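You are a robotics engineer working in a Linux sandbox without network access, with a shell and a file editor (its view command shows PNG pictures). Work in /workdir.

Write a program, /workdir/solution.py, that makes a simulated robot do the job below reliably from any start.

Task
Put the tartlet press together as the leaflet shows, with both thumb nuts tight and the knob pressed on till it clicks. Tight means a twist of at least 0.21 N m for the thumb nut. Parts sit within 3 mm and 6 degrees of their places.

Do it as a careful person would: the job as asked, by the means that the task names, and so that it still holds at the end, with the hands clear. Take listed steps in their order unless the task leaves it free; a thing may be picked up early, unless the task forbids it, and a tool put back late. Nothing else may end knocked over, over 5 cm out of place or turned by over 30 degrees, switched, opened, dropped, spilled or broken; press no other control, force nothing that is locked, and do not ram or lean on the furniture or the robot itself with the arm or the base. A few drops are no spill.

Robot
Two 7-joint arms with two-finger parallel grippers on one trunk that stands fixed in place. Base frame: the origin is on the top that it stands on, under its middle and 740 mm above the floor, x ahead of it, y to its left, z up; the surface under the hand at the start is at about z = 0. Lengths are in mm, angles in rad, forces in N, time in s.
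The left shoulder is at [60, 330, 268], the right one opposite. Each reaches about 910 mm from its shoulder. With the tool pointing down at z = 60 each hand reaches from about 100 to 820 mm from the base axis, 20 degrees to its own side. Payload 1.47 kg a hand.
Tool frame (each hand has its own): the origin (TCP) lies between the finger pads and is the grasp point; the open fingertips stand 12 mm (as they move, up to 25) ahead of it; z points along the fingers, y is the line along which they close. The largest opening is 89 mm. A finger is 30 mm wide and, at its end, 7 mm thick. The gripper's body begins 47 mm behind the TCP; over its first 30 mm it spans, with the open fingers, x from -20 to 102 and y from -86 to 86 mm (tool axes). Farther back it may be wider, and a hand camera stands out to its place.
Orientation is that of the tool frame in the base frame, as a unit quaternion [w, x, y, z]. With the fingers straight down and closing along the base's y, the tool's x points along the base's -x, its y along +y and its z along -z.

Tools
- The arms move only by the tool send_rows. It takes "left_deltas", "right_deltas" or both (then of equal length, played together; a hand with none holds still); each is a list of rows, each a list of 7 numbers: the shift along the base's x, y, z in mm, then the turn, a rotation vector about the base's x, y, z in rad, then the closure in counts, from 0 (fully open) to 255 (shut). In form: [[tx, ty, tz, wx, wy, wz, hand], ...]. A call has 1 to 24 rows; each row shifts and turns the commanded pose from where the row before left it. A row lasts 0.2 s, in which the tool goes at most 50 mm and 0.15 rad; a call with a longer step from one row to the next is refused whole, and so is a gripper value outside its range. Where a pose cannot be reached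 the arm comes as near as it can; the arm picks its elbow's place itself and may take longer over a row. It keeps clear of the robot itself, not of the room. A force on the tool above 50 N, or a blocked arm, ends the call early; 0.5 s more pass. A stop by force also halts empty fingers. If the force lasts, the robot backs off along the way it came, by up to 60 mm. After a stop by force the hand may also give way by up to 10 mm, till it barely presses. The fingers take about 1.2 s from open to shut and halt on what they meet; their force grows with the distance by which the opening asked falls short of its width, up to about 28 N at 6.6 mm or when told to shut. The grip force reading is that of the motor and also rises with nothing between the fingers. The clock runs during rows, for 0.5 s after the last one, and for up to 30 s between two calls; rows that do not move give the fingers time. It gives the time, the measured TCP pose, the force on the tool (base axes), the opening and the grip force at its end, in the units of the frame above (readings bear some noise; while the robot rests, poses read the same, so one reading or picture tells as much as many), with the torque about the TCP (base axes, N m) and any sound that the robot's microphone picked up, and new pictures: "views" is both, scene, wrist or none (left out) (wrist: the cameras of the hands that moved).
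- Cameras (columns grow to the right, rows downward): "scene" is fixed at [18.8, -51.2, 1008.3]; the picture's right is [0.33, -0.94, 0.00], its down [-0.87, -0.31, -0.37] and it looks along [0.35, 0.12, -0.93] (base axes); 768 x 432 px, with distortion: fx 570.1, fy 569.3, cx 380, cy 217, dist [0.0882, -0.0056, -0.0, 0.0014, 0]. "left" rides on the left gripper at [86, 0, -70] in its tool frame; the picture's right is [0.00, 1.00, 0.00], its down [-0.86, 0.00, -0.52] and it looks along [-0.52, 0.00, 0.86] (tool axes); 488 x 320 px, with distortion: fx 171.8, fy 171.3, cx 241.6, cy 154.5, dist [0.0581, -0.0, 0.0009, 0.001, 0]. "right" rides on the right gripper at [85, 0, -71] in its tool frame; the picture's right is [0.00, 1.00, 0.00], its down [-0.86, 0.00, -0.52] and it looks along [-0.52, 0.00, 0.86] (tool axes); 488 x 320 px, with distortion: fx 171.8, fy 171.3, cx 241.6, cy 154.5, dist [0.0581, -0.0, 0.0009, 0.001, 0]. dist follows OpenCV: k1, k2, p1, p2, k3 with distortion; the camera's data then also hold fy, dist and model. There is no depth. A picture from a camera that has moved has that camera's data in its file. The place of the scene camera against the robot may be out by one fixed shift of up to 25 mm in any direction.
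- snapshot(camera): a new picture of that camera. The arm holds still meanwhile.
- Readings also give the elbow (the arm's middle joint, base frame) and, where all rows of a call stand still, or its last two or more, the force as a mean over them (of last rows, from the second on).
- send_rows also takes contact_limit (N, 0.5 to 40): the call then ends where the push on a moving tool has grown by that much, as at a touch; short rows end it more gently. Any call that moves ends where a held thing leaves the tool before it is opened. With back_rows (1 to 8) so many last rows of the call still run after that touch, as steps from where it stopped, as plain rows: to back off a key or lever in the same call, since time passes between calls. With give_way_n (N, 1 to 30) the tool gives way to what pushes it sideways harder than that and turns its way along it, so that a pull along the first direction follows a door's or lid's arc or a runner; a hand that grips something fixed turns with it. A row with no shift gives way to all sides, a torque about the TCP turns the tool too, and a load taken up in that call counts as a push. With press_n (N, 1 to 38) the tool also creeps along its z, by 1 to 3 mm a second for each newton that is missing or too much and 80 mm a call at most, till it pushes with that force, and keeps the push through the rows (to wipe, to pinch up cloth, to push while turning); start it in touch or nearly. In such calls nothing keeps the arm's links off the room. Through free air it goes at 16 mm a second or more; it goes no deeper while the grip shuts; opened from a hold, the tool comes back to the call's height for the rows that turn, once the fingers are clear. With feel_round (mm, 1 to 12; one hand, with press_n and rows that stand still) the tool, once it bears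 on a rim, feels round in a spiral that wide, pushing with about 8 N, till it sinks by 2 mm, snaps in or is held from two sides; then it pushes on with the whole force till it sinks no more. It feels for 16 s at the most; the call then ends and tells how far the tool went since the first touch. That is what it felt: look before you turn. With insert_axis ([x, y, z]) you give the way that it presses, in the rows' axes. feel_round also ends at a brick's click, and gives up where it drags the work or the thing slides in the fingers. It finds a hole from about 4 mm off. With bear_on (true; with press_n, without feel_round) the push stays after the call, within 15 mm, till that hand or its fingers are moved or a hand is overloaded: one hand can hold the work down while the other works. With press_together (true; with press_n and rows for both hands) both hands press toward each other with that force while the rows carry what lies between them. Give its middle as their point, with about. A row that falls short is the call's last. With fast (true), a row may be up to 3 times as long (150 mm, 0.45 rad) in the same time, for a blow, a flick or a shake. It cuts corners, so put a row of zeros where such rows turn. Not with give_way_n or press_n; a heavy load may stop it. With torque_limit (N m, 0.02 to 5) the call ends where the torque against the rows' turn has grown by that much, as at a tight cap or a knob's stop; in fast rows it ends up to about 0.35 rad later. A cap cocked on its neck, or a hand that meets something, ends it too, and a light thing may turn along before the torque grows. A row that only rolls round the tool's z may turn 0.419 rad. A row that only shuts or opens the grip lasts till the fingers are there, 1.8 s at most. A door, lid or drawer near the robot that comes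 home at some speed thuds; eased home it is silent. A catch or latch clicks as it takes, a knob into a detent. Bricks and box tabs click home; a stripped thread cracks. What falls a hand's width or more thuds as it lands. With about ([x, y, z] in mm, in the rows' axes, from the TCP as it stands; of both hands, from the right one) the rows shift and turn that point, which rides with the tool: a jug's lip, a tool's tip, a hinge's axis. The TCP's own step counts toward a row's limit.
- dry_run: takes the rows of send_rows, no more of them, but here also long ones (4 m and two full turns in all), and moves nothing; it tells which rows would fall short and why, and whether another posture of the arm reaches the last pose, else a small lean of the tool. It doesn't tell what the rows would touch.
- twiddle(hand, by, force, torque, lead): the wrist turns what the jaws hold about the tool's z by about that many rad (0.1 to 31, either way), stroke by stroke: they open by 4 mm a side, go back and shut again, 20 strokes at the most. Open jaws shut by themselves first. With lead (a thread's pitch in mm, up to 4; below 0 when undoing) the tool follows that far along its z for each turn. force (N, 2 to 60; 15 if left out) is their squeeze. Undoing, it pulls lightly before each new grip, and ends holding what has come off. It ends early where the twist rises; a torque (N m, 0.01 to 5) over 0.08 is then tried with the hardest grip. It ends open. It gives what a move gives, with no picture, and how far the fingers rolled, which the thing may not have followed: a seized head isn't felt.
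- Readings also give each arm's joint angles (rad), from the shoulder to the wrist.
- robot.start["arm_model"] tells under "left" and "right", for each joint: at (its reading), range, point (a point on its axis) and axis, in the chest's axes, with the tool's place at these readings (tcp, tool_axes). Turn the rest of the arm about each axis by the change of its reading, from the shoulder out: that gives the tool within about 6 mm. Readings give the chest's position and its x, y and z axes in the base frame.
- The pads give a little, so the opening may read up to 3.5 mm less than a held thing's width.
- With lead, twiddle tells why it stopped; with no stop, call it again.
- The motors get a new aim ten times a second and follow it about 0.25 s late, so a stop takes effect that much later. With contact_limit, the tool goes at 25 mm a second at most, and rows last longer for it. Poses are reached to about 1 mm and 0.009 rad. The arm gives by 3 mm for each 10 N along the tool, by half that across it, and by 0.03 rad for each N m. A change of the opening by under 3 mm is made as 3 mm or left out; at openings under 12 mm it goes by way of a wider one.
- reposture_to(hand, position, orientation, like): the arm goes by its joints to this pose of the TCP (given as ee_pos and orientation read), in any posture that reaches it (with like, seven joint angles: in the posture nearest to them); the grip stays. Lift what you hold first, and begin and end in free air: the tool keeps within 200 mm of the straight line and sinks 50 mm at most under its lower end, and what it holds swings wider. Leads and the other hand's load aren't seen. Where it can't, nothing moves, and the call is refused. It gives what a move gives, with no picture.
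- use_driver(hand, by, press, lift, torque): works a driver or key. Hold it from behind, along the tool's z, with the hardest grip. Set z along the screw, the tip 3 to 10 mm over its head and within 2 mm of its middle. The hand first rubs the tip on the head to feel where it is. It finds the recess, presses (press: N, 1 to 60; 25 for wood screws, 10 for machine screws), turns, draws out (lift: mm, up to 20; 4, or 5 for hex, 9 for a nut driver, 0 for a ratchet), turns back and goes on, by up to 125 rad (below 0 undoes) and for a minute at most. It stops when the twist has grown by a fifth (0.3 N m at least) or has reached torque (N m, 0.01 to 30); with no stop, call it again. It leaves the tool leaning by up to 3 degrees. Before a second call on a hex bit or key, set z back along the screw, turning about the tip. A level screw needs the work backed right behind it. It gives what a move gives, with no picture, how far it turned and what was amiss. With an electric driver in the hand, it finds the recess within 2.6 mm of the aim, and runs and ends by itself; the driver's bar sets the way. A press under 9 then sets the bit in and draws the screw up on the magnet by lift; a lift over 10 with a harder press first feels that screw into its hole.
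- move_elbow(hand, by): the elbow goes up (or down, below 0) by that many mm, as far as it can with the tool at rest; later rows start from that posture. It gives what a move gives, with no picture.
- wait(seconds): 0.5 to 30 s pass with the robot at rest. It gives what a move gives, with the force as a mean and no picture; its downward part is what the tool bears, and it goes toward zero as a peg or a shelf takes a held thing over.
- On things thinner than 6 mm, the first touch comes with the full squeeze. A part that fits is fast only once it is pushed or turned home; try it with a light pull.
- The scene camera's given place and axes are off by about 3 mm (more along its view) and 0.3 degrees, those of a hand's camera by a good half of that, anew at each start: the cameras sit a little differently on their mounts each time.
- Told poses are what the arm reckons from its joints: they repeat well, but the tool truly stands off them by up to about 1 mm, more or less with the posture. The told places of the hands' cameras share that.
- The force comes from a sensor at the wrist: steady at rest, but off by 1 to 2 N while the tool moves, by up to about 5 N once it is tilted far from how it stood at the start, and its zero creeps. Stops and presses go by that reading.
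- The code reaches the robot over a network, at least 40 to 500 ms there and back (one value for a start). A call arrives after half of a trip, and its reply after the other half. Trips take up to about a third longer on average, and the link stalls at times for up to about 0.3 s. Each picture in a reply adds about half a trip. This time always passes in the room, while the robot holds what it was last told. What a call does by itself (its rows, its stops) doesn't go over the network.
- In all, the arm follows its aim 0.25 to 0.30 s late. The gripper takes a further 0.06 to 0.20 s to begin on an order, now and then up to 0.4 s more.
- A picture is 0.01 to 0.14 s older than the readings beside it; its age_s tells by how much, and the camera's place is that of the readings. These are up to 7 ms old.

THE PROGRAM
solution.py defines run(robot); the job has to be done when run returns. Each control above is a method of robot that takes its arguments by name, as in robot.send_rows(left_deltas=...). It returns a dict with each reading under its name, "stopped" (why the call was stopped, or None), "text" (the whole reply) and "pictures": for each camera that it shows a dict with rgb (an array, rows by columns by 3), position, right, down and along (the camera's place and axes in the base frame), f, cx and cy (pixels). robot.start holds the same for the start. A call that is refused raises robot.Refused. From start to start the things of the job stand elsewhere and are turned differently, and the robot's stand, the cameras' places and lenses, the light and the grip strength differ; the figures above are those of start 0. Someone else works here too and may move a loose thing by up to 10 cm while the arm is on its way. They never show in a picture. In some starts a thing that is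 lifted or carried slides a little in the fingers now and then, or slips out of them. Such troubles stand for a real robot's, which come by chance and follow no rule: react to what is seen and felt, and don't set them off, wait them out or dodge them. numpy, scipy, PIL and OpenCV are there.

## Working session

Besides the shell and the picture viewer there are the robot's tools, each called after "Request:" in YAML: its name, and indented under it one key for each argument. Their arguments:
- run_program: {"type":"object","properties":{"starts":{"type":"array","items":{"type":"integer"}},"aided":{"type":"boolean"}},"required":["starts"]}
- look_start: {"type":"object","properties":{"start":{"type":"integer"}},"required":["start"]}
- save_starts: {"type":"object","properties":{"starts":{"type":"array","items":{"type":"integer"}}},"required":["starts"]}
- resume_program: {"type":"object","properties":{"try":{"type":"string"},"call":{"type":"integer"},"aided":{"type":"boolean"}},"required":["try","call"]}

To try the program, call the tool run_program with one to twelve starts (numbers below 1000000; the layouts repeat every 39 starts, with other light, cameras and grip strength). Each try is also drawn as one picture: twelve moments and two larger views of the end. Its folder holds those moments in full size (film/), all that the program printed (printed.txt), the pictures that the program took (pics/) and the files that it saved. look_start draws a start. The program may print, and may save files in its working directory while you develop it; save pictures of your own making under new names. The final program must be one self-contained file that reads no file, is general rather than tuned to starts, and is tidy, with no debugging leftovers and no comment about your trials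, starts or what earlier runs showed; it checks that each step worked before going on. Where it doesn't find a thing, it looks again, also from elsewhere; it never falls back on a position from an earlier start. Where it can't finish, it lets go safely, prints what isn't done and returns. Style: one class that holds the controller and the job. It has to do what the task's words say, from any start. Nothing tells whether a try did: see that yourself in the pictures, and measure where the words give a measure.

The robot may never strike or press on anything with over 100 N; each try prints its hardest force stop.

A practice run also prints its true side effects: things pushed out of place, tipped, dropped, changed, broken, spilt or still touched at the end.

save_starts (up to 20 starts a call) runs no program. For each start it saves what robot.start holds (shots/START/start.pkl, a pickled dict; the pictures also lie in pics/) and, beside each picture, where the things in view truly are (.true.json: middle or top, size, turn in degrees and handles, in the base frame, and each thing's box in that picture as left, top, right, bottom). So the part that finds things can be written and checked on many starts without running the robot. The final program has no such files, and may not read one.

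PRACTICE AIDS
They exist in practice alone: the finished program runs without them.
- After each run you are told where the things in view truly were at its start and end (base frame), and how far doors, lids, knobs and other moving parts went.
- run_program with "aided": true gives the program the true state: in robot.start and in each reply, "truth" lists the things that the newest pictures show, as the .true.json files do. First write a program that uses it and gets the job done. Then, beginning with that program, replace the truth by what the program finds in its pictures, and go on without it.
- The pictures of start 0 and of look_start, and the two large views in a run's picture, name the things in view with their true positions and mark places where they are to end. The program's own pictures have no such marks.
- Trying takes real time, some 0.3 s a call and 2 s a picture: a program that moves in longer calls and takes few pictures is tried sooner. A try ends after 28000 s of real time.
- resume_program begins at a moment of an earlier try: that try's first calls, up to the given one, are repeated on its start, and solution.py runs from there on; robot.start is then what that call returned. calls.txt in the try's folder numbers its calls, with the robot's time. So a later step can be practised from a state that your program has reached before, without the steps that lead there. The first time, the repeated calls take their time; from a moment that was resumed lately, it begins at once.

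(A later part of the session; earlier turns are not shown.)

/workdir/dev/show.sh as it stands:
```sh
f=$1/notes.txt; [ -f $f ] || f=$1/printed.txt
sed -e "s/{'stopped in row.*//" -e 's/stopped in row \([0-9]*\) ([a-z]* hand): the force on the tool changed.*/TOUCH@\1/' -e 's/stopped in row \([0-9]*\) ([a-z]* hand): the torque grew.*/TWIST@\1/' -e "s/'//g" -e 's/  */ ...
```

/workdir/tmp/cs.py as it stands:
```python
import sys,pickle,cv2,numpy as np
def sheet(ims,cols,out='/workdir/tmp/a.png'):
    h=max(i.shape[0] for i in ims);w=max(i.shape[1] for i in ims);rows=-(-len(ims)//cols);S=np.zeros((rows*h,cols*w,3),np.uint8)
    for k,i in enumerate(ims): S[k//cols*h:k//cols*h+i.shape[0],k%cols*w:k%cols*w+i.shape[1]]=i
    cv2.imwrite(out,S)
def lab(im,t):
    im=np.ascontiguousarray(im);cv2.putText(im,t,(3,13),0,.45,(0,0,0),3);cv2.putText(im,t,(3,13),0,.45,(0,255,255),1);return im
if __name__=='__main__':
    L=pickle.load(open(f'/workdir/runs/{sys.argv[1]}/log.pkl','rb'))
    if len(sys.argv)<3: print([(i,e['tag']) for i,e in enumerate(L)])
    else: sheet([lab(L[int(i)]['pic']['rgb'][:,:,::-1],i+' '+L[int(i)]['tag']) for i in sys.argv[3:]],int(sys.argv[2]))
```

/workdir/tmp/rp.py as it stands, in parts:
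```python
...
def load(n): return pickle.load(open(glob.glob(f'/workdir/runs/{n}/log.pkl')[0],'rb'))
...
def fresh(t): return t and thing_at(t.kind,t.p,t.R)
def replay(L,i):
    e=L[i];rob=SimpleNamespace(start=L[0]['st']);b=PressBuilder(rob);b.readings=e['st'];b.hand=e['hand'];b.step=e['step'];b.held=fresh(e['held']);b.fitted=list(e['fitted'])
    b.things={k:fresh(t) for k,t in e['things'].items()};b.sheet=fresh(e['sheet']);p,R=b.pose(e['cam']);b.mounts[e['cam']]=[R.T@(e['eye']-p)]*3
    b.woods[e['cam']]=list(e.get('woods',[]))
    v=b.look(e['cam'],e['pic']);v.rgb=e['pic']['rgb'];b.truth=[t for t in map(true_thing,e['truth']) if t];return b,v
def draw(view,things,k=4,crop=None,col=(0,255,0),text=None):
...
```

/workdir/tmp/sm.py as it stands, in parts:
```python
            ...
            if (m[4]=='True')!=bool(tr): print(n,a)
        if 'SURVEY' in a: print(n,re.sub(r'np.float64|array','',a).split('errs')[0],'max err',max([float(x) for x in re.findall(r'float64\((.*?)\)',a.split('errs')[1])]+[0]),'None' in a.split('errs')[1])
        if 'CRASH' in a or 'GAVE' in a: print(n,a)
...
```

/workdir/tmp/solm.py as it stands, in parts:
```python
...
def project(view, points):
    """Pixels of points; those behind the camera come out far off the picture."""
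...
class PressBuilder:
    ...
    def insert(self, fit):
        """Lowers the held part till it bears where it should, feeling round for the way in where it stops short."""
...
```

```bash
cd /workdir && for d in runs/020_*; do echo "== $d"; grep -E "DROPPED|RESULT|SKIP|CRASH|GAVE" $d/notes.txt | sed 's/np.float64//g' | cut -c1-130 | awk '/DROPPED/{printf "%s ",$0; next}{sub(/^\[[0-9|]*\] RESULT/,"=>");print}'; done | cut -c1-200
```

```text
== runs/020_start200
[81|17] DROPPED tin [([98.0, 124.0, 11.0], 0)] => tin held; true tilt 0 after 52 s, troubles 1
[198|25] DROPPED sleeve 1 [([359.0, 18.0, 10.0], 90)] => sleeve 1 held; true tilt 0 after 117 s, troubles 2
[361|46] DROPPED die [([427.0, -92.0, 12.0], 0)] => die held; true tilt 0 after 44 s, troubles 1
[448|59] DROPPED ring [([379.0, 37.0, 5.0], 180)] => ring held; true tilt 180 after 49 s, troubles 1
[542|71] DROPPED bush [([336.0, -10.0, 12.0], 180)] => bush held; true tilt 0 after 213 s, troubles 3
[800|116] SKIP knob the part slipped out of the fingers
=> knob FAILED no hand reaches the part
[1073|174] DROPPED nut 1 [([239.0, 109.0, 7.0], 0), ([137.0, -68.0, 7.0], 0)] => nut 1 held; true tilt 0 after 42 s, troubles 1
[1160|187] DROPPED bridge [([437.0, 215.0, 29.0], 0)] => bridge held; true tilt 0 after 100 s, troubles 1
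[1310|202] DROPPED punch [([458.0, 352.0, 20.0], 95)] => punch held; true tilt 0 after 123 s, troubles 2
== runs/020_start203
[211|51] SKIP nut 1 the part slipped out of the fingers
=> nut 1 held; true tilt 0 after 61 s, troubles 2
[324|66] DROPPED sleeve 1 [([227.0, 117.0, 21.0], 73), ([494.0, 483.0, 52.0], 0)] => sleeve 1 held; true tilt 0 after 202 s, troubles 3
[579|113] DROPPED ring [([285.0, 81.0, 5.0], 0)] => ring held; true tilt 0 after 44 s, troubles 1
[667|127] DROPPED bridge [([257.0, 305.0, 8.0], 0)] => bridge held; true tilt 0 after 180 s, troubles 5
[898|151] DROPPED die [([221.0, 130.0, 12.0], 0)] => die held; true tilt 0 after 48 s, troubles 1
[986|159] DROPPED bush [([175.0, 229.0, 12.0], 0)] => bush held; true tilt 0 after 53 s, troubles 1
[1093|173] DROPPED knob [([-238.0, 1121.0, -721.0], 66)] => knob FAILED the knob was not found
[1513|258] DROPPED punch [([178.0, 3.0, 58.0], 0)] => punch held; true tilt 0 after 50 s, troubles 1
[1582|271] SKIP tin the tin is not where it was
=> tin held; true tilt 0 after 117 s, troubles 2
=> tin FAILED the tin was not found
== runs/020_start206
[197|40] SKIP tin the tin has moved
=> tin held; true tilt 0 after 64 s, troubles 1
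[337|62] DROPPED ring [([192.0, -146.0, 5.0], 0)] => ring held; true tilt 0 after 51 s, troubles 1
[448|78] DROPPED bush [([332.0, 14.0, 17.0], 91)] => bush FAILED the fingers met something on their way down
[780|132] DROPPED punch [([200.0, 222.0, 20.0], 95)] => punch held; true tilt 0 after 117 s, troubles 2
[954|159] DROPPED die [([238.0, 212.0, 20.0], 17)] => die held; true tilt 17 after 51 s, troubles 1
[1052|168] DROPPED knob [([347.0, -364.0, 19.0], 65)] => knob FAILED the knob was not found
[1366|220] DROPPED bridge [([371.0, -74.0, 8.0], 180)] => bridge held; true tilt 180 after 42 s, troubles 1
[1453|233] DROPPED nut 1 [([214.0, 183.0, 7.0], 0), ([144.0, 426.0, 14.0], 90)] [2752|562] GAVE UP too long
== runs/020_start209
[135|33] DROPPED nut 1 [([322.0, -84.0, 7.0], 0), ([373.0, -274.0, 7.0], 0)] => nut 1 held; true tilt 0 after 100 s, troubles 2
[280|52] DROPPED die [([112.0, -78.0, 12.0], 0)] => die held; true tilt 0 after 38 s, troubles 1
[336|60] SKIP ring the ring has moved
=> ring held; true tilt 0 after 93 s, troubles 2
[476|82] DROPPED sleeve 1 [([403.0, 162.0, 25.0], 114), ([285.0, 390.0, 52.0], 0)] => sleeve 1 held; true tilt 1 after 116 s, troubles 2
[636|111] DROPPED knob [([161.0, 94.0, 24.0], 151)] => knob FAILED the fingers did not close on the part
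[1011|171] DROPPED punch [([367.0, -155.0, 20.0], 95)] => punch held; true tilt 0 after 256 s, troubles 5
[1304|231] SKIP bridge the part slipped out of the fingers
=> bridge held; true tilt 0 after 45 s, troubles 1
[1372|244] SKIP tin the tin is not where it was
=> tin FAILED the tin was not found
[1649|273] DROPPED bush [([755.0, -235.0, -728.0], 180)] => bush FAILED the bush was not found
== runs/020_start212
[76|15] DROPPED ring [([208.0, 121.0, 5.0], 180)] => ring held; true tilt 180 after 58 s, troubles 1
[185|25] DROPPED die [([249.0, 287.0, 12.0], 0)] => die held; true tilt 0 after 50 s, troubles 1
[299|35] DROPPED tin [([369.0, -25.0, 11.0], 0)] => tin held; true tilt 0 after 39 s, troubles 1
[386|44] DROPPED knob [([374.0, -49.0, 19.0], 65)] => knob held; true tilt 0 after 119 s, troubles 2
[554|68] DROPPED sleeve 1 [([229.0, 44.0, 10.0], 90), ([192.0, 348.0, 52.0], 0)] => sleeve 1 held; true tilt 180 after 175 s, troubles 3
[778|106] DROPPED bush [([583.0, 497.0, 15.0], 90)] => bush held; true tilt 0 after 119 s, troubles 2
[940|132] DROPPED bridge [([468.0, 111.0, 27.0], 160)] => bridge FAILED no hand reaches the part
[1251|176] DROPPED nut 1 [([304.0, 246.0, 14.0], 90), ([205.0, 1.0, 7.0], 0)] => nut 1 held; true tilt 0 after 124 s, troubles 2
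[1428|203] DROPPED punch [([184.0, 197.0, 20.0], 95)] => punch held; true tilt 0 after 135 s, troubles 2
== runs/020_start215
[75|15] DROPPED bush [([223.0, 235.0, 12.0], 180)] => bush held; true tilt 0 after 164 s, troubles 3
[272|46] SKIP die the part slipped out of the fingers
=> die held; true tilt 0 after 37 s, troubles 1
[361|57] DROPPED nut 1 [([40.0, -180.0, 7.0], 0), ([216.0, 152.0, 7.0], 0)] => nut 1 held; true tilt 0 after 53 s, troubles 1
[440|78] SKIP tin the tin is not where it was
=> tin held; true tilt 0 after 39 s, troubles 1
=> tin FAILED the fingers did not close on the part
[823|144] DROPPED punch [] => punch held; true tilt None after 44 s, troubles 1
[920|161] DROPPED sleeve 1 [] => sleeve 1 held; true tilt None after 291 s, troubles 9
[1236|226] SKIP ring the ring has moved
=> ring held; true tilt None after 20 s, troubles 1
[1298|235] DROPPED knob [] => knob held; true tilt None after 400 s, troubles 10
[1740|310] DROPPED bridge [] => bridge FAILED no hand reaches the part
== runs/020_start218
[71|13] DROPPED punch [([44.0, 150.0, 20.0], 95)] => punch held; true tilt 0 after 140 s, troubles 2
[254|36] DROPPED bush [([476.0, 10.0, 15.0], 90)] => bush held; true tilt 0 after 116 s, troubles 2
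[418|60] DROPPED ring [([482.0, -72.0, 5.0], 0)] => ring held; true tilt 0 after 46 s, troubles 1
[528|73] DROPPED tin [([179.0, 24.0, 11.0], 0)] => tin held; true tilt 0 after 53 s, troubles 1
[645|87] DROPPED sleeve 1 [([118.0, -195.0, 10.0], 90), ([168.0, 482.0, 52.0], 0)] => sleeve 1 held; true tilt 0 after 201 s, troubles 3
[897|124] DROPPED die [([266.0, -3.0, 12.0], 0)] => die held; true tilt 0 after 43 s, troubles 1
[988|132] DROPPED knob [([65.0, 102.0, 18.0], 180)] => knob FAILED the knob was not found
[1380|179] DROPPED nut 1 [([473.0, 272.0, 7.0], 0), ([234.0, 189.0, 7.0], 0)] => nut 1 held; true tilt 0 after 50 s, troubles 1
[1482|193] DROPPED bridge [([414.0, 76.0, 8.0], 0)] => bridge held; true tilt 0 after 47 s, troubles 1
== runs/020_start221
[135|29] DROPPED punch [([76.0, 35.0, 58.0], 0)] => punch held; true tilt 0 after 43 s, troubles 1
[215|40] SKIP bridge the part slipped out of the fingers
=> bridge held; true tilt 0 after 82 s, troubles 2
[352|56] DROPPED tin [([208.0, -252.0, 11.0], 0)] => tin held; true tilt 0 after 43 s, troubles 1
[439|68] DROPPED ring [([371.0, 275.0, 5.0], 0)] => ring held; true tilt 0 after 45 s, troubles 1
[539|84] DROPPED bush [([92.0, 53.0, 12.0], 180)] => bush held; true tilt 0 after 176 s, troubles 3
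[774|131] DROPPED die [([499.0, -218.0, 14.0], 3)] => die FAILED no hand reaches the part
[978|179] DROPPED knob [([539.0, 272.0, 19.0], 65)] => knob held; true tilt 0 after 112 s, troubles 2
[1130|201] DROPPED sleeve 1 [([-97.0, -130.0, 10.0], 90), ([512.0, 344.0, 52.0], 0)] => sleeve 1 held; true tilt 179 after 145 s, troubles 2
[1321|236] DROPPED nut 1 [([212.0, 187.0, 7.0], 0), ([-60.0, -63.0, 7.0], 0)] => nut 1 held; true tilt 0 after 64 s, troubles 1
```

```bash
cd /workdir && sh() { awk -v a=$2 -v b=$3 '{t=substr($1,2)+0} t>=a&&t<=b' runs/020_start$1/notes.txt | grep -v "plan .* rise 0 \|posture off" | sed 's/np.float64//g;s/stopped in row//' | cut -c1-150 | head -$4; }; echo "--- 206 knob"; sh 206 1050 1340 8; echo "--- 206 nut"; sh 206 1450 2760 24; echo "--- 218 knob"; sh 218 985 1200 30; echo "--- 215 tin"; sh 215 430 830 45
```

```text
--- 206 knob
[1052|168]     {} [ 373.6 -174.9  251.8] F [ 0.4 -0.1  0.4] w 88.7  {'heard': 'thud'}
[1052|168] DROPPED knob [([347.0, -364.0, 19.0], 65)]
[1052|168] >> search knob
[1335|217] TROUBLE search the knob was not found
[1335|217] RESULT knob FAILED the knob was not found
[1335|217] >> take bridge
[1340|218] plan left [162.  41.  27.] yaw -0.23 lean 0.0 rise 190 cost -0.6
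--- 206 nut
[1453|233]     {} [219.9 189.8 221.2] F [-0.3 -0.5  0.6] w 88.3  {'heard': 'thud'}
[1453|233] DROPPED nut 1 [([214.0, 183.0, 7.0], 0), ([144.0, 426.0, 14.0], 90)]
[1453|233] >> search nut 1
[1468|238] NOTE #185 nut 1 [136. 431.  14.] -> [149. 423.  14.] err [-0.9, 0.2] tilt 90/90
[1468|238] >> take nut 1
[1517|244] NO WAY 38
[1572|256] NO WAY 16
[1572|297] NO WAY 62
[1626|298] REFUSED it found no way there; nothing moved left [-0.43, 0.12, 0.58, 2.23, 2.87, -1.45, -0.22] [-1.19, 0.59, 1.54, 2.4, 2.59, -1.5, 0.31]
[1628|298] REFUSED it found no way there; nothing moved left [-0.78, 0.33, 1.02, 2.31, 2.74, -1.47, 0.03] [-1.19, 0.59, 1.54, 2.4, 2.59, -1.5, 0.31]
[1630|298] REFUSED it found no way there; nothing moved left [-0.95, 0.43, 1.23, 2.35, 2.68, -1.48, 0.14] [-1.19, 0.59, 1.54, 2.4, 2.59, -1.5, 0.31]
[1640|299] NO WAY 179
[1642|299] REFUSED it found no way there; nothing moved left [2.14, -0.24, -1.91, 2.24, 2.79, -1.49, -0.06] [2.41, -0.87, -2.28, 2.55, 2.33, -1.32, 0.
[1644|299] REFUSED it found no way there; nothing moved left [2.26, -0.57, -2.06, 2.4, 2.54, -1.42, 0.28] [2.41, -0.87, -2.28, 2.55, 2.33, -1.32, 0.56
[1644|299] REFUSED it found no way there; nothing moved left [2.26, -0.57, -2.06, 2.4, 2.54, -1.42, 0.28] [2.41, -0.87, -2.28, 2.55, 2.33, -1.32, 0.56
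[1648|299] REFUSED it found no way there; nothing moved left [0.66, 0.22, -0.53, 2.45, 2.61, -1.17, 0.15] [-0.08, 0.62, 0.18, 2.47, 2.66, -1.04, 0.08]
[1650|299] REFUSED it found no way there; nothing moved left [0.28, 0.42, -0.16, 2.46, 2.63, -1.11, 0.13] [-0.08, 0.62, 0.18, 2.47, 2.66, -1.04, 0.08]
[1652|299] REFUSED it found no way there; nothing moved left [0.09, 0.52, 0.02, 2.47, 2.64, -1.08, 0.11] [-0.08, 0.62, 0.18, 2.47, 2.66, -1.04, 0.08]
[1663|303] REFUSED it found no way there; nothing moved left [0.68, 0.46, -1.65, 2.23, -0.16, 1.22, 1.91] [1.72, 0.5, -1.55, 2.87, 0.05, 1.14, 2.53]
[1665|303] REFUSED it found no way there; nothing moved left [1.2, 0.51, -1.6, 2.55, -0.02, 1.18, 2.19] [1.72, 0.5, -1.55, 2.87, 0.05, 1.14, 2.53]
[1666|303] REFUSED it found no way there; nothing moved left [1.46, 0.57, -1.57, 2.71, 0.07, 1.16, 2.3] [1.72, 0.5, -1.55, 2.87, 0.05, 1.14, 2.53]
[1666|303] REFUSED it found no way there; nothing moved left [1.46, 0.57, -1.57, 2.71, 0.07, 1.16, 2.3] [1.1, 0.3, -0.99, 2.76, -0.22, 1.24, 2.82]
[1666|303] REFUSED it found no way there; nothing moved left [1.46, 0.57, -1.57, 2.71, 0.07, 1.16, 2.3] [1.1, 0.3, -0.99, 2.76, -0.22, 1.24, 2.82]
[1668|303] REFUSED it found no way there; nothing moved left [1.3, 0.45, -1.29, 2.74, -0.06, 1.2, 2.55] [1.1, 0.3, -0.99, 2.76, -0.22, 1.24, 2.82]
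--- 218 knob
[988|132]     {} [146.   70.2 265.4] F [ 0.  -0.3  0.1] w 88.8  {'heard': 'thud'}
[988|132] DROPPED knob [([65.0, 102.0, 18.0], 180)]
[988|132] >> search knob
[1013|139] >> take knob
[1020|140] plan left [65. 99. 38.] yaw 2.09 lean 0.0 rise 190 cost 1.9
[1022|140]   check #125 knob z 228 err [-0.7, -0.1] tilt 0/180 
[1028|141]   check #126 knob z 82 err [0.0, 1.9] tilt 0/180 
[1034|141]     {'contact_limit': 4} [ 64.5 103.9  36.7] F [-0.2  0.2  0.1] w 60.1  
[1034|141]   check #127 knob z 37 err [-2.2, 5.0] tilt 0/180 
[1041|141]     {} [ 63.4 107.7 218.6] F [-0.3  0.1 -0.3] w 12.7  8 (left hand): the held thing left the tool; the commanded pose is now the measured o
[1041|141] TROUBLE take the part slipped out of the fingers
[1042|141]     {} [ 63.4 107.7 240.1] F [ 0.1 -0.1 -0.7] w 0.0  {'heard': 'thud, thud'}
[1042|141] >> search knob
--- 215 tin
[430|76] >> take tin
[438|76] plan left [188. 333.  36.] yaw 0.79 lean 0.0 rise 190 cost 7.5
[440|78] TROUBLE take the tin is not where it was
[440|78] SKIP tin the tin is not where it was
[442|78] >> search tin
[451|79] NOTE #65 tin [188. 333.   0.] -> [190. 335.  22.] err [2.8, 3.4] tilt 180/0
[457|81] NOTE #67 tin [190. 335.  22.] -> [188. 332.   0.] err [1.1, -0.5]
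[457|81] >> take tin
[465|82] plan left [188. 332.  36.] yaw 0.79 lean 0.0 rise 190 cost 7.0
[466|82]   check #68 tin z 226 err [-0.6, 1.2] 
[471|83]   check #69 tin z 82 err [0.4, 0.7] 
[476|83]     {'contact_limit': 4} [187.7 333.2  35.8] F [0.  0.4 0. ] w 72.4  
[476|83]   check #70 tin z 36 err [0.6, 0.4] 
[481|83] RESULT tin held; true tilt 0 after 39 s, troubles 1
[481|83] >> set_down tin
[481|86] REFUSED it found no way there; nothing moved left [0.78, -0.8, -0.38, 2.66, 2.86, -1.26, -1.75] [0.65, -0.14, 0.09, 2.27, 1.83, -0.27, -1.67]
[496|87]     {} [494.8 -52.3 187.4] F [0.7 0.6 0. ] w 50.4 stopped (left hand): the held thing left the tool; the commanded pose is now the measured o
[496|87] TROUBLE set_down the part slipped out of the fingers
[498|87] >> search tin
[508|90] >> take tin
[517|93] plan left [434. -45.  29.] yaw -2.88 lean -0.58 rise 190 cost 22.9
[518|93]   check #76 tin z 219 err [1.4, -0.1] tilt 180/180 
[522|93]   check #77 tin z 75 err [0.9, -0.1] tilt 180/180 
[526|93]     {'contact_limit': 4} [434.3 -45.7  29.3] F [ 0.1 -0.3  1. ] w 72.0  
[526|94]   check #78 tin z 29 err [1.8, 0.2] tilt 180/180 
[531|94] TROUBLE take the fingers did not close on the part
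[533|94] >> search tin
[549|97] >> take tin
[556|99] plan left [441. -43.  29.] yaw 0.26 lean -0.58 rise 190 cost 23.2
[558|100] NOTE #82 bush [403. -44.   0.] -> [375. -45.   0.] err ?
[558|100]   check #82 tin z 220 err ? 
[562|100]   check #83 tin z 74 err ? 
[568|100]     {'contact_limit': 4} [440.  -44.4  28.9] F [ 0.1  0.5 -0.7] w 72.0  
[568|100]   check #84 tin z 29 err ? 
[573|100] TROUBLE take the fingers did not close on the part
[574|100] >> search tin
[586|104] >> take tin
[596|107] plan left [439. -43.  29.] yaw 0.79 lean -0.58 rise 190 cost 23.7
[598|108]   check #88 tin z 219 err ? 
[602|108]   check #89 tin z 74 err ? 
[607|108]     {'contact_limit': 4} [438.4 -42.3  28.4] F [ 0.1  0.7 -1.3] w 72.0  
[607|108]   check #90 tin z 28 err ? 
[612|108] TROUBLE take the fingers did not close on the part
[614|108] >> search tin
[627|112] >> take tin
```

```bash
cd /workdir && sh() { awk -v a=$2 -v b=$3 '{t=substr($1,2)+0} t>=a&&t<=b' runs/020_start$1/notes.txt | grep -v "plan .* rise 0 \|posture off" | sed 's/np.float64//g;s/stopped in row//' | cut -c1-150 | head -$4; }; echo "--- 212 bridge"; sh 212 938 1230 30; echo "--- 221 die"; sh 221 770 950 12; echo "--- 203 tin"; sh 203 1570 1800 26; echo "--- 206 bush"; sh 206 445 740 36
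```

```text
--- 212 bridge
[940|132] DROPPED bridge [([468.0, 111.0, 27.0], 160)]
[940|132] >> search bridge
[974|136] NOTE #126 bridge [468. 111.   0.] -> [470. 110.  15.] err [1.0, -0.1] yaw -0.3 tilt 11/160
[974|136] >> take bridge
[980|136] plan left [469. 111.  45.] yaw -1.09 lean 0.0 rise 190 cost 4.8
[982|136]   check #127 bridge z 236 err [0.7, -0.1] yaw -0.5 tilt 11/160 
[988|137]   check #128 bridge z 90 err [0.4, 0.7] yaw -0.5 tilt 11/160 
[994|137]     {'contact_limit': 4} [468.1 111.2  44. ] F [ 0.2 -0.1  0.8] w 52.1  
[994|137]   check #129 bridge z 44 err [0.4, -0.1] yaw -0.4 tilt 11/160 
[1002|137] TROUBLE take the fingers did not close on the part
[1004|137] >> search bridge
[1009|137] NOTE #130 bridge [469. 110.  15.] -> [471. 110.   0.] err [3.0, -0.8] yaw 0.5 tilt 0/160
[1020|140] NOTE #132 bridge [471. 110.   0.] -> [470. 110.  15.] err [1.8, -0.0] yaw -0.5 tilt 10/160
[1020|140] >> take bridge
[1028|141] plan left [468. 115.  47.] yaw 2.05 lean -0.58 rise 190 cost 6.5
[1030|141]   check #133 bridge z 238 err [2.9, -2.1] yaw -0.8 tilt 10/160 
[1034|142]   check #134 bridge z 92 err [2.3, -2.1] yaw -0.5 tilt 10/160 
[1041|142]     {'contact_limit': 4} [468.7 112.7  47.9] F [-0.2  0.3  1.6] w 52.7  
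[1041|142]   check #135 bridge z 48 err [2.3, -2.1] yaw -0.5 tilt 10/160 
[1046|142]     {} [466.2 113.1  49.3] F [1.  1.  1.9] w 36.8  1 (left hand): the force on the tool passed its limit at 50 N (the readings are from aft
[1046|142] TROUBLE take  1 (left hand): the force on the tool passed its limit at 50 N (the readings are from after the stop); the commanded pose is n
[1048|142] >> take bridge
[1054|143] plan left [477.  96.  48.] yaw -1.09 lean 0.6 rise 190 cost 6.5
[1056|143]     {} [477.1  96.  238.1] F [-0.3 -0.2  0.8] w 52.1  {'heard': 'thud'}
[1056|144] NOTE #136 bridge [471. 108.  15.] -> [503.  41.  15.] err [8.5, -1.4] yaw 0.2 tilt 0/90
[1056|144] TROUBLE take the bridge has moved
[1058|144] >> take bridge
[1058|146] TROUBLE take no hand reaches the part
[1058|146] >> search bridge
[1074|147] NOTE #139 bridge [503.  41.  15.] -> [503.  44.   0.] err [8.4, 2.3] yaw -0.7 tilt 0/90
--- 221 die
[774|131]     {} [ 464.1 -239.6  192.4] F [-0.5  0.3 -0.3] w 88.7  {'heard': 'thud'}
[774|131] DROPPED die [([499.0, -218.0, 14.0], 3)]
[774|131] >> search die
[797|136] NOTE #113 die [ 497. -218.   24.] -> [ 498. -218.    0.] err [-1.0, -0.2] tilt 0/3
[797|136] >> take die
[797|137] TROUBLE take no hand reaches the part
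[802|137] >> search die
[804|137] NOTE #114 die [ 498. -218.    0.] -> [ 498. -218.   24.] err [-1.2, -0.2] tilt 180/3
[816|141] NOTE #117 die [ 498. -218.   24.] -> [ 501. -217.    2.] err [0.2, 0.4] tilt 9/3
[816|141] >> take die
[816|142] TROUBLE take no hand reaches the part
[822|143] >> search die
--- 203 tin
[1573|269]     {'contact_limit': 3} [308.   52.2  97.1] F [-0.7 -0.7  0.1] w 10.1  11 (left hand): the force on the tool changed by as much as was ask
[1576|269] >> take tin
[1580|270] plan left [156. 270.  38.] yaw -0.26 lean -0.58 rise 190 cost 5.1
[1582|271] TROUBLE take the tin is not where it was
[1582|271] SKIP tin the tin is not where it was
[1584|271] >> search tin
[1599|273] >> take tin
[1604|274] plan left [155. 259.  35.] yaw 2.09 lean 0.95 rise 190 cost 4.9
[1606|274]   check #194 tin z 225 err [-0.3, 0.3] 
[1610|274]   check #195 tin z 80 err [-0.5, 0.1] 
[1615|274]     {'contact_limit': 4} [154.9 260.8  35.4] F [-0.8 -0.6 -0.3] w 72.0  
[1615|275]   check #196 tin z 35 err [-0.5, -0.8] 
[1622|275] >> fit tin
[1622|275] >> set_down tin
[1632|278]     {} [-33.4 140.4 101.9] F [-0.7 -0.8  0. ] w 50.0 stopped (left hand): the held thing left the tool; the commanded pose is now the measu
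[1632|278] TROUBLE fit the part slipped out of the fingers
[1634|278] >> search tin
[1661|282] >> take tin
[1681|286] plan right [ 19. 163.  36.] yaw -2.62 lean 0.0 rise 190 cost 1.1
[1682|286]   check #201 tin z 227 err [1.2, -0.3] 
[1687|287]   check #202 tin z 81 err [-0.1, -0.1] 
[1693|287]     {'contact_limit': 4} [ 19.3 163.1  36.9] F [-0.5 -0.9  0. ] w 71.6  
[1693|287]   check #203 tin z 37 err [-0.3, -0.3] 
[1700|287] RESULT tin held; true tilt 0 after 117 s, troubles 2
[1700|287] >> set_down tin
[1704|289]     {} [163.5 148.2 186.6] F [-0.1 -0.8 -0.2] w 50.4 stopped (right hand): the held thing left the tool; the commanded pose is now the meas
--- 206 bush
[446|78] CARRY top 382.0 off table 7.0 length 710.0
[448|78]     {} [334.3  14.6 250.7] F [0.3 0.  0.7] w 88.7  {'heard': 'thud'}
[448|78] DROPPED bush [([332.0, 14.0, 17.0], 91)]
[448|78] >> search bush
[502|88] NOTE #58 bush [343.  19.  15.] -> [322.  10.  15.] err [1.0, -1.1] tilt 90/91
[502|88] >> take bush
[508|88] plan left [343.  16.  37.] yaw -2.86 lean 0.6 rise 190 cost 9.5
[510|89]   check #59 bush z 227 err [0.3, -0.9] tilt 90/91 
[513|89]   check #60 bush z 81 err [0.5, -0.1] tilt 90/91 
[517|89]     {'contact_limit': 4} [342.6  17.   51. ] F [ 0.7 -0.3  0.8] w 48.0  8 (left hand): the force on the tool changed by as much as was asked;
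[517|89] TROUBLE take the fingers met something on their way down
[519|89] >> take bush
[526|90] plan left [337.  15.  37.] yaw 0.3 lean 0.3 rise 190 cost 12.8
[527|91]   check #61 bush z 226 err [0.5, 0.9] tilt 90/91 
[530|91]   check #62 bush z 82 err [0.2, 0.0] tilt 90/91 
[536|91]     {'contact_limit': 4} [337.   13.   37.1] F [ 0.3 -0.4  1.1] w 48.0  
[536|91]   check #63 bush z 37 err [-0.9, -0.3] tilt 90/90 
[548|91] >> fit bush
[548|91] >> set_down bush
[548|92] HELD #64 bush moved [-0.8  0.  -5.1] tilt 94 | err [ 4.3 -0.6  5.5] true tilt 83
[552|93] plan left [254. -94.  34.] yaw 0.26 lean 1.26 rise 150 cost 13.9
[552|93] HELD #65 bush moved [ 0.2 -0.  -1.2] tilt 41 | err [4.9 0.2 4.8] true tilt 28
[556|93]     {'contact_limit': 3} [254.8 -92.7  47.1] F [-0.6  0.2  3.5] w 31.3  4 (left hand): the force on the tool changed by as much as was asked;
[559|93] >> search bush
[632|109] >> take bush
[638|112] plan left [258. -97.  38.] yaw -2.36 lean 0.0 rise 190 cost -1.8
[640|113]   check #79 bush z 228 err [0.7, -0.7] 
[645|113]   check #80 bush z 84 err [0.7, 0.2] 
[652|113]     {'contact_limit': 4} [259.1 -95.7  45.3] F [ 0.  -0.7  2. ] w 48.0  10 (left hand): the force on the tool changed by as much as was aske
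[652|113] TROUBLE take the fingers met something on their way down
[654|113] >> take bush
[658|115] plan left [258. -96.  38.] yaw -1.83 lean 0.0 rise 190 cost -1.8
[659|116]   check #81 bush z 228 err [1.2, -0.5] 
[664|117]   check #82 bush z 84 err [0.5, -0.3] 
[671|117]     {'contact_limit': 4} [256.9 -96.   45.2] F [-0.6 -0.6  1.8] w 47.7  10 (left hand): the force on the tool changed by as much as was aske
[671|117] TROUBLE take the fingers met something on their way down
```

```bash
cd /workdir && grep -n "tin" runs/020_start206/notes.txt | grep -v "check\|>>" | cut -c1-150 | head -8; echo; grep -h "NOTE" runs/019_*/notes.txt runs/020_*/notes.txt | awk '{print $4}' | sort | uniq -c; grep "NOTE" runs/019_*/notes.txt | sed 's/runs.019_start//;s/.notes.txt//' | cut -c1-130 | head -30
cat > tmp/e23.py <<'E'
from rp import *
ims=[]
def show(n,idx,name,crop=150):
    L=load(n)
    for i in idx:
        b,v=replay(L,i);t=fresh(b.things.get(name));ims.append(draw(v,[t],crop=crop,text=f'{n[-3:]} #{i} {name}'))
show('020_start218',(123,124,126,127),'knob')
show('020_start221',(112,113,116,117),'die')
for n,name,lo,hi in(('020_start206','knob',1052,1335),('020_start203','tin',1705,2200)):
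    L=load(n);C=[]
    for i,e in enumerate(L):
        if lo<=e['st']['clock']<=hi:
            T=[t for t in map(true_thing,e['truth']) if t and t.kind==name]
            if T: C.append((norm(T[0].centre-e['eye']),i,T[0]))
    print(n,[(round(d),i,t.tilt) for d,i,t in sorted(C,key=lambda c:c[0])[:6]])
    for d,i,t in sorted(C,key=lambda c:c[0])[:2]:
        b,v=replay(L,i);q=(project(v,t.centre)*4).astype(int);im=cv2.copyMakeBorder(draw(v,[]),150,150,150,150,0)[q[1]:q[1]+300,q[0]:q[0]+300];ims.append(lab(im,f'{n[-3:]} #{i} {name}'))
sheet(ims,4)
E
python tmp/e23.py
```

```text
29:[175|37] SURVEY views 23 sheet (array([-1.,  2.]), 0) missing [] errs {'punch': np.float64(2.0), 'nut 1': np.float64(1.4), 'sleeve 1': np.float64(2
34:[197|40] NOTE #24 tin [178. 252.   0.] -> [128. 226.   0.] err [1.7, 0.7]
35:[197|40] TROUBLE take the tin has moved
36:[197|40] SKIP tin the tin has moved
45:[227|43] HELD #28 tin kept [0. 0. 0.] tilt 0 | err [ 2.6  0.3 -1.5] true tilt 0
47:[231|44] HELD #29 tin kept [0. 0. 0.] tilt 0 | err [ 3.  -0.6 -2. ] true tilt 0
55:[264|47] RESULT tin held; true tilt 0 after 64 s, troubles 1

     15 bridge
     12 bush
     26 die
     36 knob
     12 nut
      2 punch
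      2 ring
     27 sleeve
      6 tin
152:[147|38] NOTE #24 die [518. 194.  24.] -> [519. 195.   0.] err [0.6, 0.5]
152:[437|70] NOTE #63 nut 1 [282. -26.   0.] -> [277.  41.   0.] err [-0.8, 0.9]
170:[231|36] NOTE #39 sleeve 2 [285. 387.   0.] -> [285. 390.  12.] err [-0.2, 0.2]
173:[592|67] NOTE #64 bush [234. -75.   0.] -> [255.  -2.   0.] err [0.0, -1.4]
174:[167|47] NOTE #27 die [409. 225.  24.] -> [405. 222.  24.] err [-3.6, -7.2] tilt 180/164
176:[635|68] NOTE #62 bush [ 55. 176.   0.] -> [ 55. 177.  24.] err [-1.0, -1.6] tilt 180/180
176:[692|75] NOTE #68 bush [308.   5.   0.] -> [311.   8.  15.] err [0.2, 0.2] tilt 90/90
177:[139|48] NOTE #24 die [211. 487.   0.] -> [160. 497.   0.] err [0.7, 0.5]
020_start206 [(396, 128, 65), (399, 136, 65), (418, 131, 65), (420, 151, 65), (435, 129, 65), (435, 133, 65)]
020_start203 [(236, 220, 67), (274, 213, 67), (293, 214, 67), (316, 215, 67), (322, 216, 67), (326, 217, 67)]
```

View /workdir/tmp/a.png

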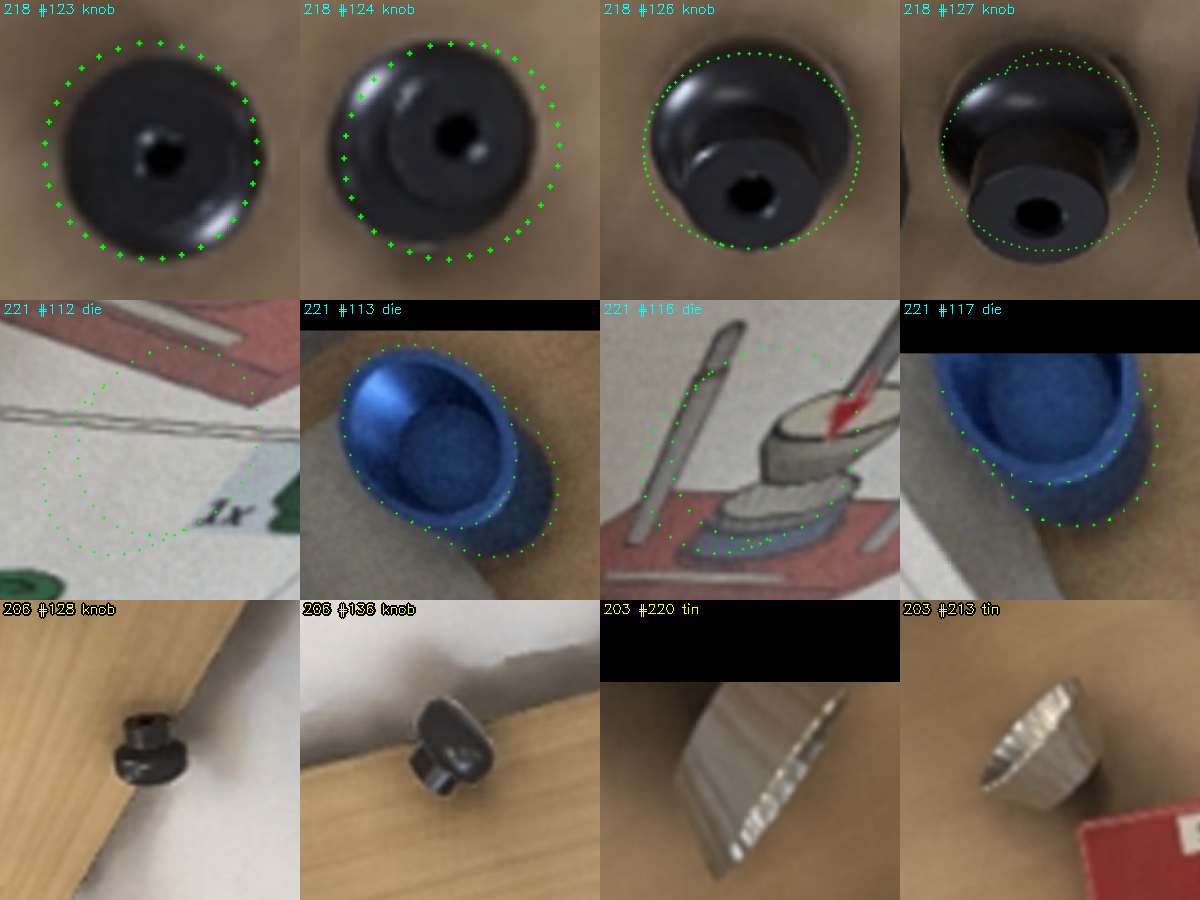

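```bash
cd /workdir && sed -n 55,66p runs/020_start206/notes.txt | cut -c1-170; python - <<'E'
import sys;sys.path.insert(0,'tmp')
from rp import *
L=load('020_start206')
for i in (33,34,35,36,40,63,64,65):
    e=L[i];t=e['things'].get('tin');print(i,e['tag'],t and t.p,[u['centre'] for u in e['truth'] if 'tin' in u['name']])
E
awk '{t=substr($1,2)+0} t>=798&&t<=1030' runs/020_start200/notes.txt | grep -v "plan .* rise 0 \|posture off" | cut -c1-150 | head -24;  awk '{t=substr($1,2)+0} t>=915&&t<=2120' runs/020_start215/notes.txt | grep "TROUBLE\|DROP\|RESULT\|NOTE" | cut -c1-130 | head -50
```

```text
[264|47] RESULT tin held; true tilt 0 after 64 s, troubles 1
[264|47] >> set_down tin
[268|48] plan left [308.   4.  37.] yaw 2.88 lean 0.0 rise 150 cost -1.1
[273|49]     {'contact_limit': 3} [308.3   3.7  36.9] F [-0.1  0.1  0.9] w 53.9 stopped in row 11 (left hand): the force on the tool changed by as much as was asked; the 
[279|49] >> take ring
[295|55] plan left [-97. -13.  27.] yaw 0.0 lean 1.1 rise 150 cost 3.7
[297|55]   check #36 ring z 177 err [-0.1, 1.9] 
[300|55]   check #37 ring z 72 err [-0.6, 0.8] 
[307|56]     {'contact_limit': 4} [-95.4 -12.7  26.9] F [-0.9  0.8  2.2] w 41.9  
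[307|56]   check #38 ring z 27 err ? 
[325|61] posture off left 0.17 [ 0.25 -1.    0.61  0.84  0.33 -0.27  1.95] [ 0.244 -0.986  0.67   0.808  0.442 -0.257  1.78 ]
[325|61] REFUSED it found no way there; nothing moved left [0.24, -0.99, 0.67, 0.81, 0.44, -0.26, 1.78] [0.32, -1.0, -0.15, 0.55, 0.51, -1.32, 1.84]
33  None [[311.0, 3.0, 201.0]]
34 set_down None [[311.0, 4.0, 201.0]]
35 set_down None [[309.0, 4.0, 161.0]]
36 take [308.24   3.65  -0.  ] [[310.0, 4.0, 11.0]]
40 search [308.24   3.65  -0.  ] [[310.0, 4.0, 11.0]]
63 take [310.63   2.86   0.  ] [[315.0, 5.0, 21.0]]
64 fit/set_down [310.63   2.86   0.  ] [[313.0, -2.0, 200.0]]
65 fit/set_down [310.63   2.86   0.  ] [[261.0, -96.0, 155.0]]
[800|116]     {} [204.3  57.1 227.9] F [-0.1  0.4 -0.4] w 19.2 stopped in row 8 (right hand): the held thing left the tool; the commanded pose is now 
[800|116] TROUBLE take the part slipped out of the fingers
[800|116] SKIP knob the part slipped out of the fingers
[801|116] >> search knob
[835|123] NOTE #107 knob [-17. 261.  10.] -> [-37. 249.  10.] err [0.0, -0.5] tilt 62/65
[835|123] >> take knob
[835|123] TROUBLE take no hand reaches the part
[840|123] >> search knob
[861|132] >> take knob
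[861|133] TROUBLE take no hand reaches the part
[868|133] >> search knob
[899|141] >> take knob
[899|141] TROUBLE take no hand reaches the part
[906|141] >> search knob
[919|146] >> take knob
[919|147] TROUBLE take no hand reaches the part
[925|147] >> search knob
[954|154] >> take knob
[954|154] TROUBLE take no hand reaches the part
[960|154] >> search knob
[970|159] >> take knob
[970|159] TROUBLE take no hand reaches the part
[976|159] >> search knob
[997|164] >> take knob
[920|161] DROPPED sleeve 1 []
[944|166] NOTE #135 sleeve 1 [192.  89.  12.] -> [215.  81.  22.] err ?
[956|167] NOTE #136 knob [201.  93.   0.] -> [194. 105.   0.] err ?
[956|167] NOTE #136 sleeve 1 [215.  81.  22.] -> [219.  73.  22.] err ?
[956|167] TROUBLE take something is in the way of the hand
[957|168] TROUBLE take no hand reaches the part
[963|169] NOTE #137 sleeve 1 [219.  73.  22.] -> [209.  89.   0.] err ?
[978|174] NOTE #140 sleeve 1 [209.  89.   0.] -> [215.  78.  25.] err ?
[978|175] TROUBLE take no hand reaches the part
[990|176] NOTE #142 sleeve 1 [215.  78.  25.] -> [208.  91.   0.] err ?
[1017|182] TROUBLE take the sleeve 1 is not where it was
[1022|183] NOTE #147 sleeve 1 [202.  93.   0.] -> [214.  78.  22.] err ?
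[1043|189] TROUBLE search the sleeve 1 could not be made out
[1056|190] NOTE #151 sleeve 1 [214.  78.  22.] -> [205.  96.   0.] err ?
[1068|196] NOTE #153 sleeve 1 [205.  96.   0.] -> [199. 113.   6.] err ?
[1077|198] NOTE #154 sleeve 1 [199. 113.   6.] -> [193. 106.   6.] err ?
[1082|199] TROUBLE take the sleeve 1 is not where it was
[1088|200] NOTE #156 sleeve 1 [193. 106.   6.] -> [186. 136.   0.] err ?
[1100|204] NOTE #158 sleeve 1 [186. 136.   0.] -> [178. 156.  38.] err ?
[1110|205] NOTE #160 sleeve 1 [179. 158.  38.] -> [173. 166.  38.] err ?
[1119|206] TROUBLE take the sleeve 1 is not where it was
[1126|206] NOTE #163 sleeve 1 [173. 164.  38.] -> [212.  78.  22.] err ?
[1137|212] NOTE #165 sleeve 1 [212.  78.  22.] -> [179. 155.  39.] err ?
[1212|221] RESULT sleeve 1 held; true tilt None after 291 s, troubles 9
[1236|226] NOTE #182 ring [264.  90.   0.] -> [330. 102.   0.] err ?
[1236|226] TROUBLE take the ring has moved
[1258|229] RESULT ring held; true tilt None after 20 s, troubles 1
[1298|235] DROPPED knob []
[1335|245] TROUBLE take the knob has moved
[1348|248] TROUBLE take the knob has moved
[1357|249] TROUBLE take the knob has moved
[1373|252] TROUBLE take the knob has moved
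[1421|256] NOTE #216 knob [ 452. -237.    0.] -> [ 447. -241.   10.] err ?
[1430|260] NOTE #218 knob [ 447. -241.   10.] -> [ 462. -256.   10.] err ?
[1474|265] NOTE #226 knob [ 308. -236.    0.] -> [ 303. -262.   10.] err ?
[1486|269] NOTE #228 knob [ 303. -262.   10.] -> [ 318. -241.   10.] err ?
[1534|272] NOTE #235 knob [548. -92.   0.] -> [545. -68.  10.] err ?
[1544|276] NOTE #237 knob [545. -68.  10.] -> [561. -64.  36.] err ?
[1597|286] NOTE #243 knob [  68. -140.    0.] -> [  84. -153.   10.] err ?
[1604|293] NOTE #245 knob [  84. -153.   10.] -> [  63. -134.   12.] err ?
[1699|305] RESULT knob held; true tilt None after 400 s, troubles 10
[1740|310] DROPPED bridge []
[1818|325] TROUBLE take no hand reaches the part
[1837|327] NOTE #278 bridge [448. 307.   8.] -> [446. 313.   0.] err ?
[1871|332] TROUBLE take no hand reaches the part
[1887|338] TROUBLE take no hand reaches the part
[1956|348] TROUBLE take no hand reaches the part
[1985|355] TROUBLE take no hand reaches the part
[2006|358] NOTE #304 bridge [449. 311.   4.] -> [439. 332.   0.] err ?
[2040|363] NOTE #310 bridge [439. 332.   0.] -> [446. 322.   9.] err ?
```

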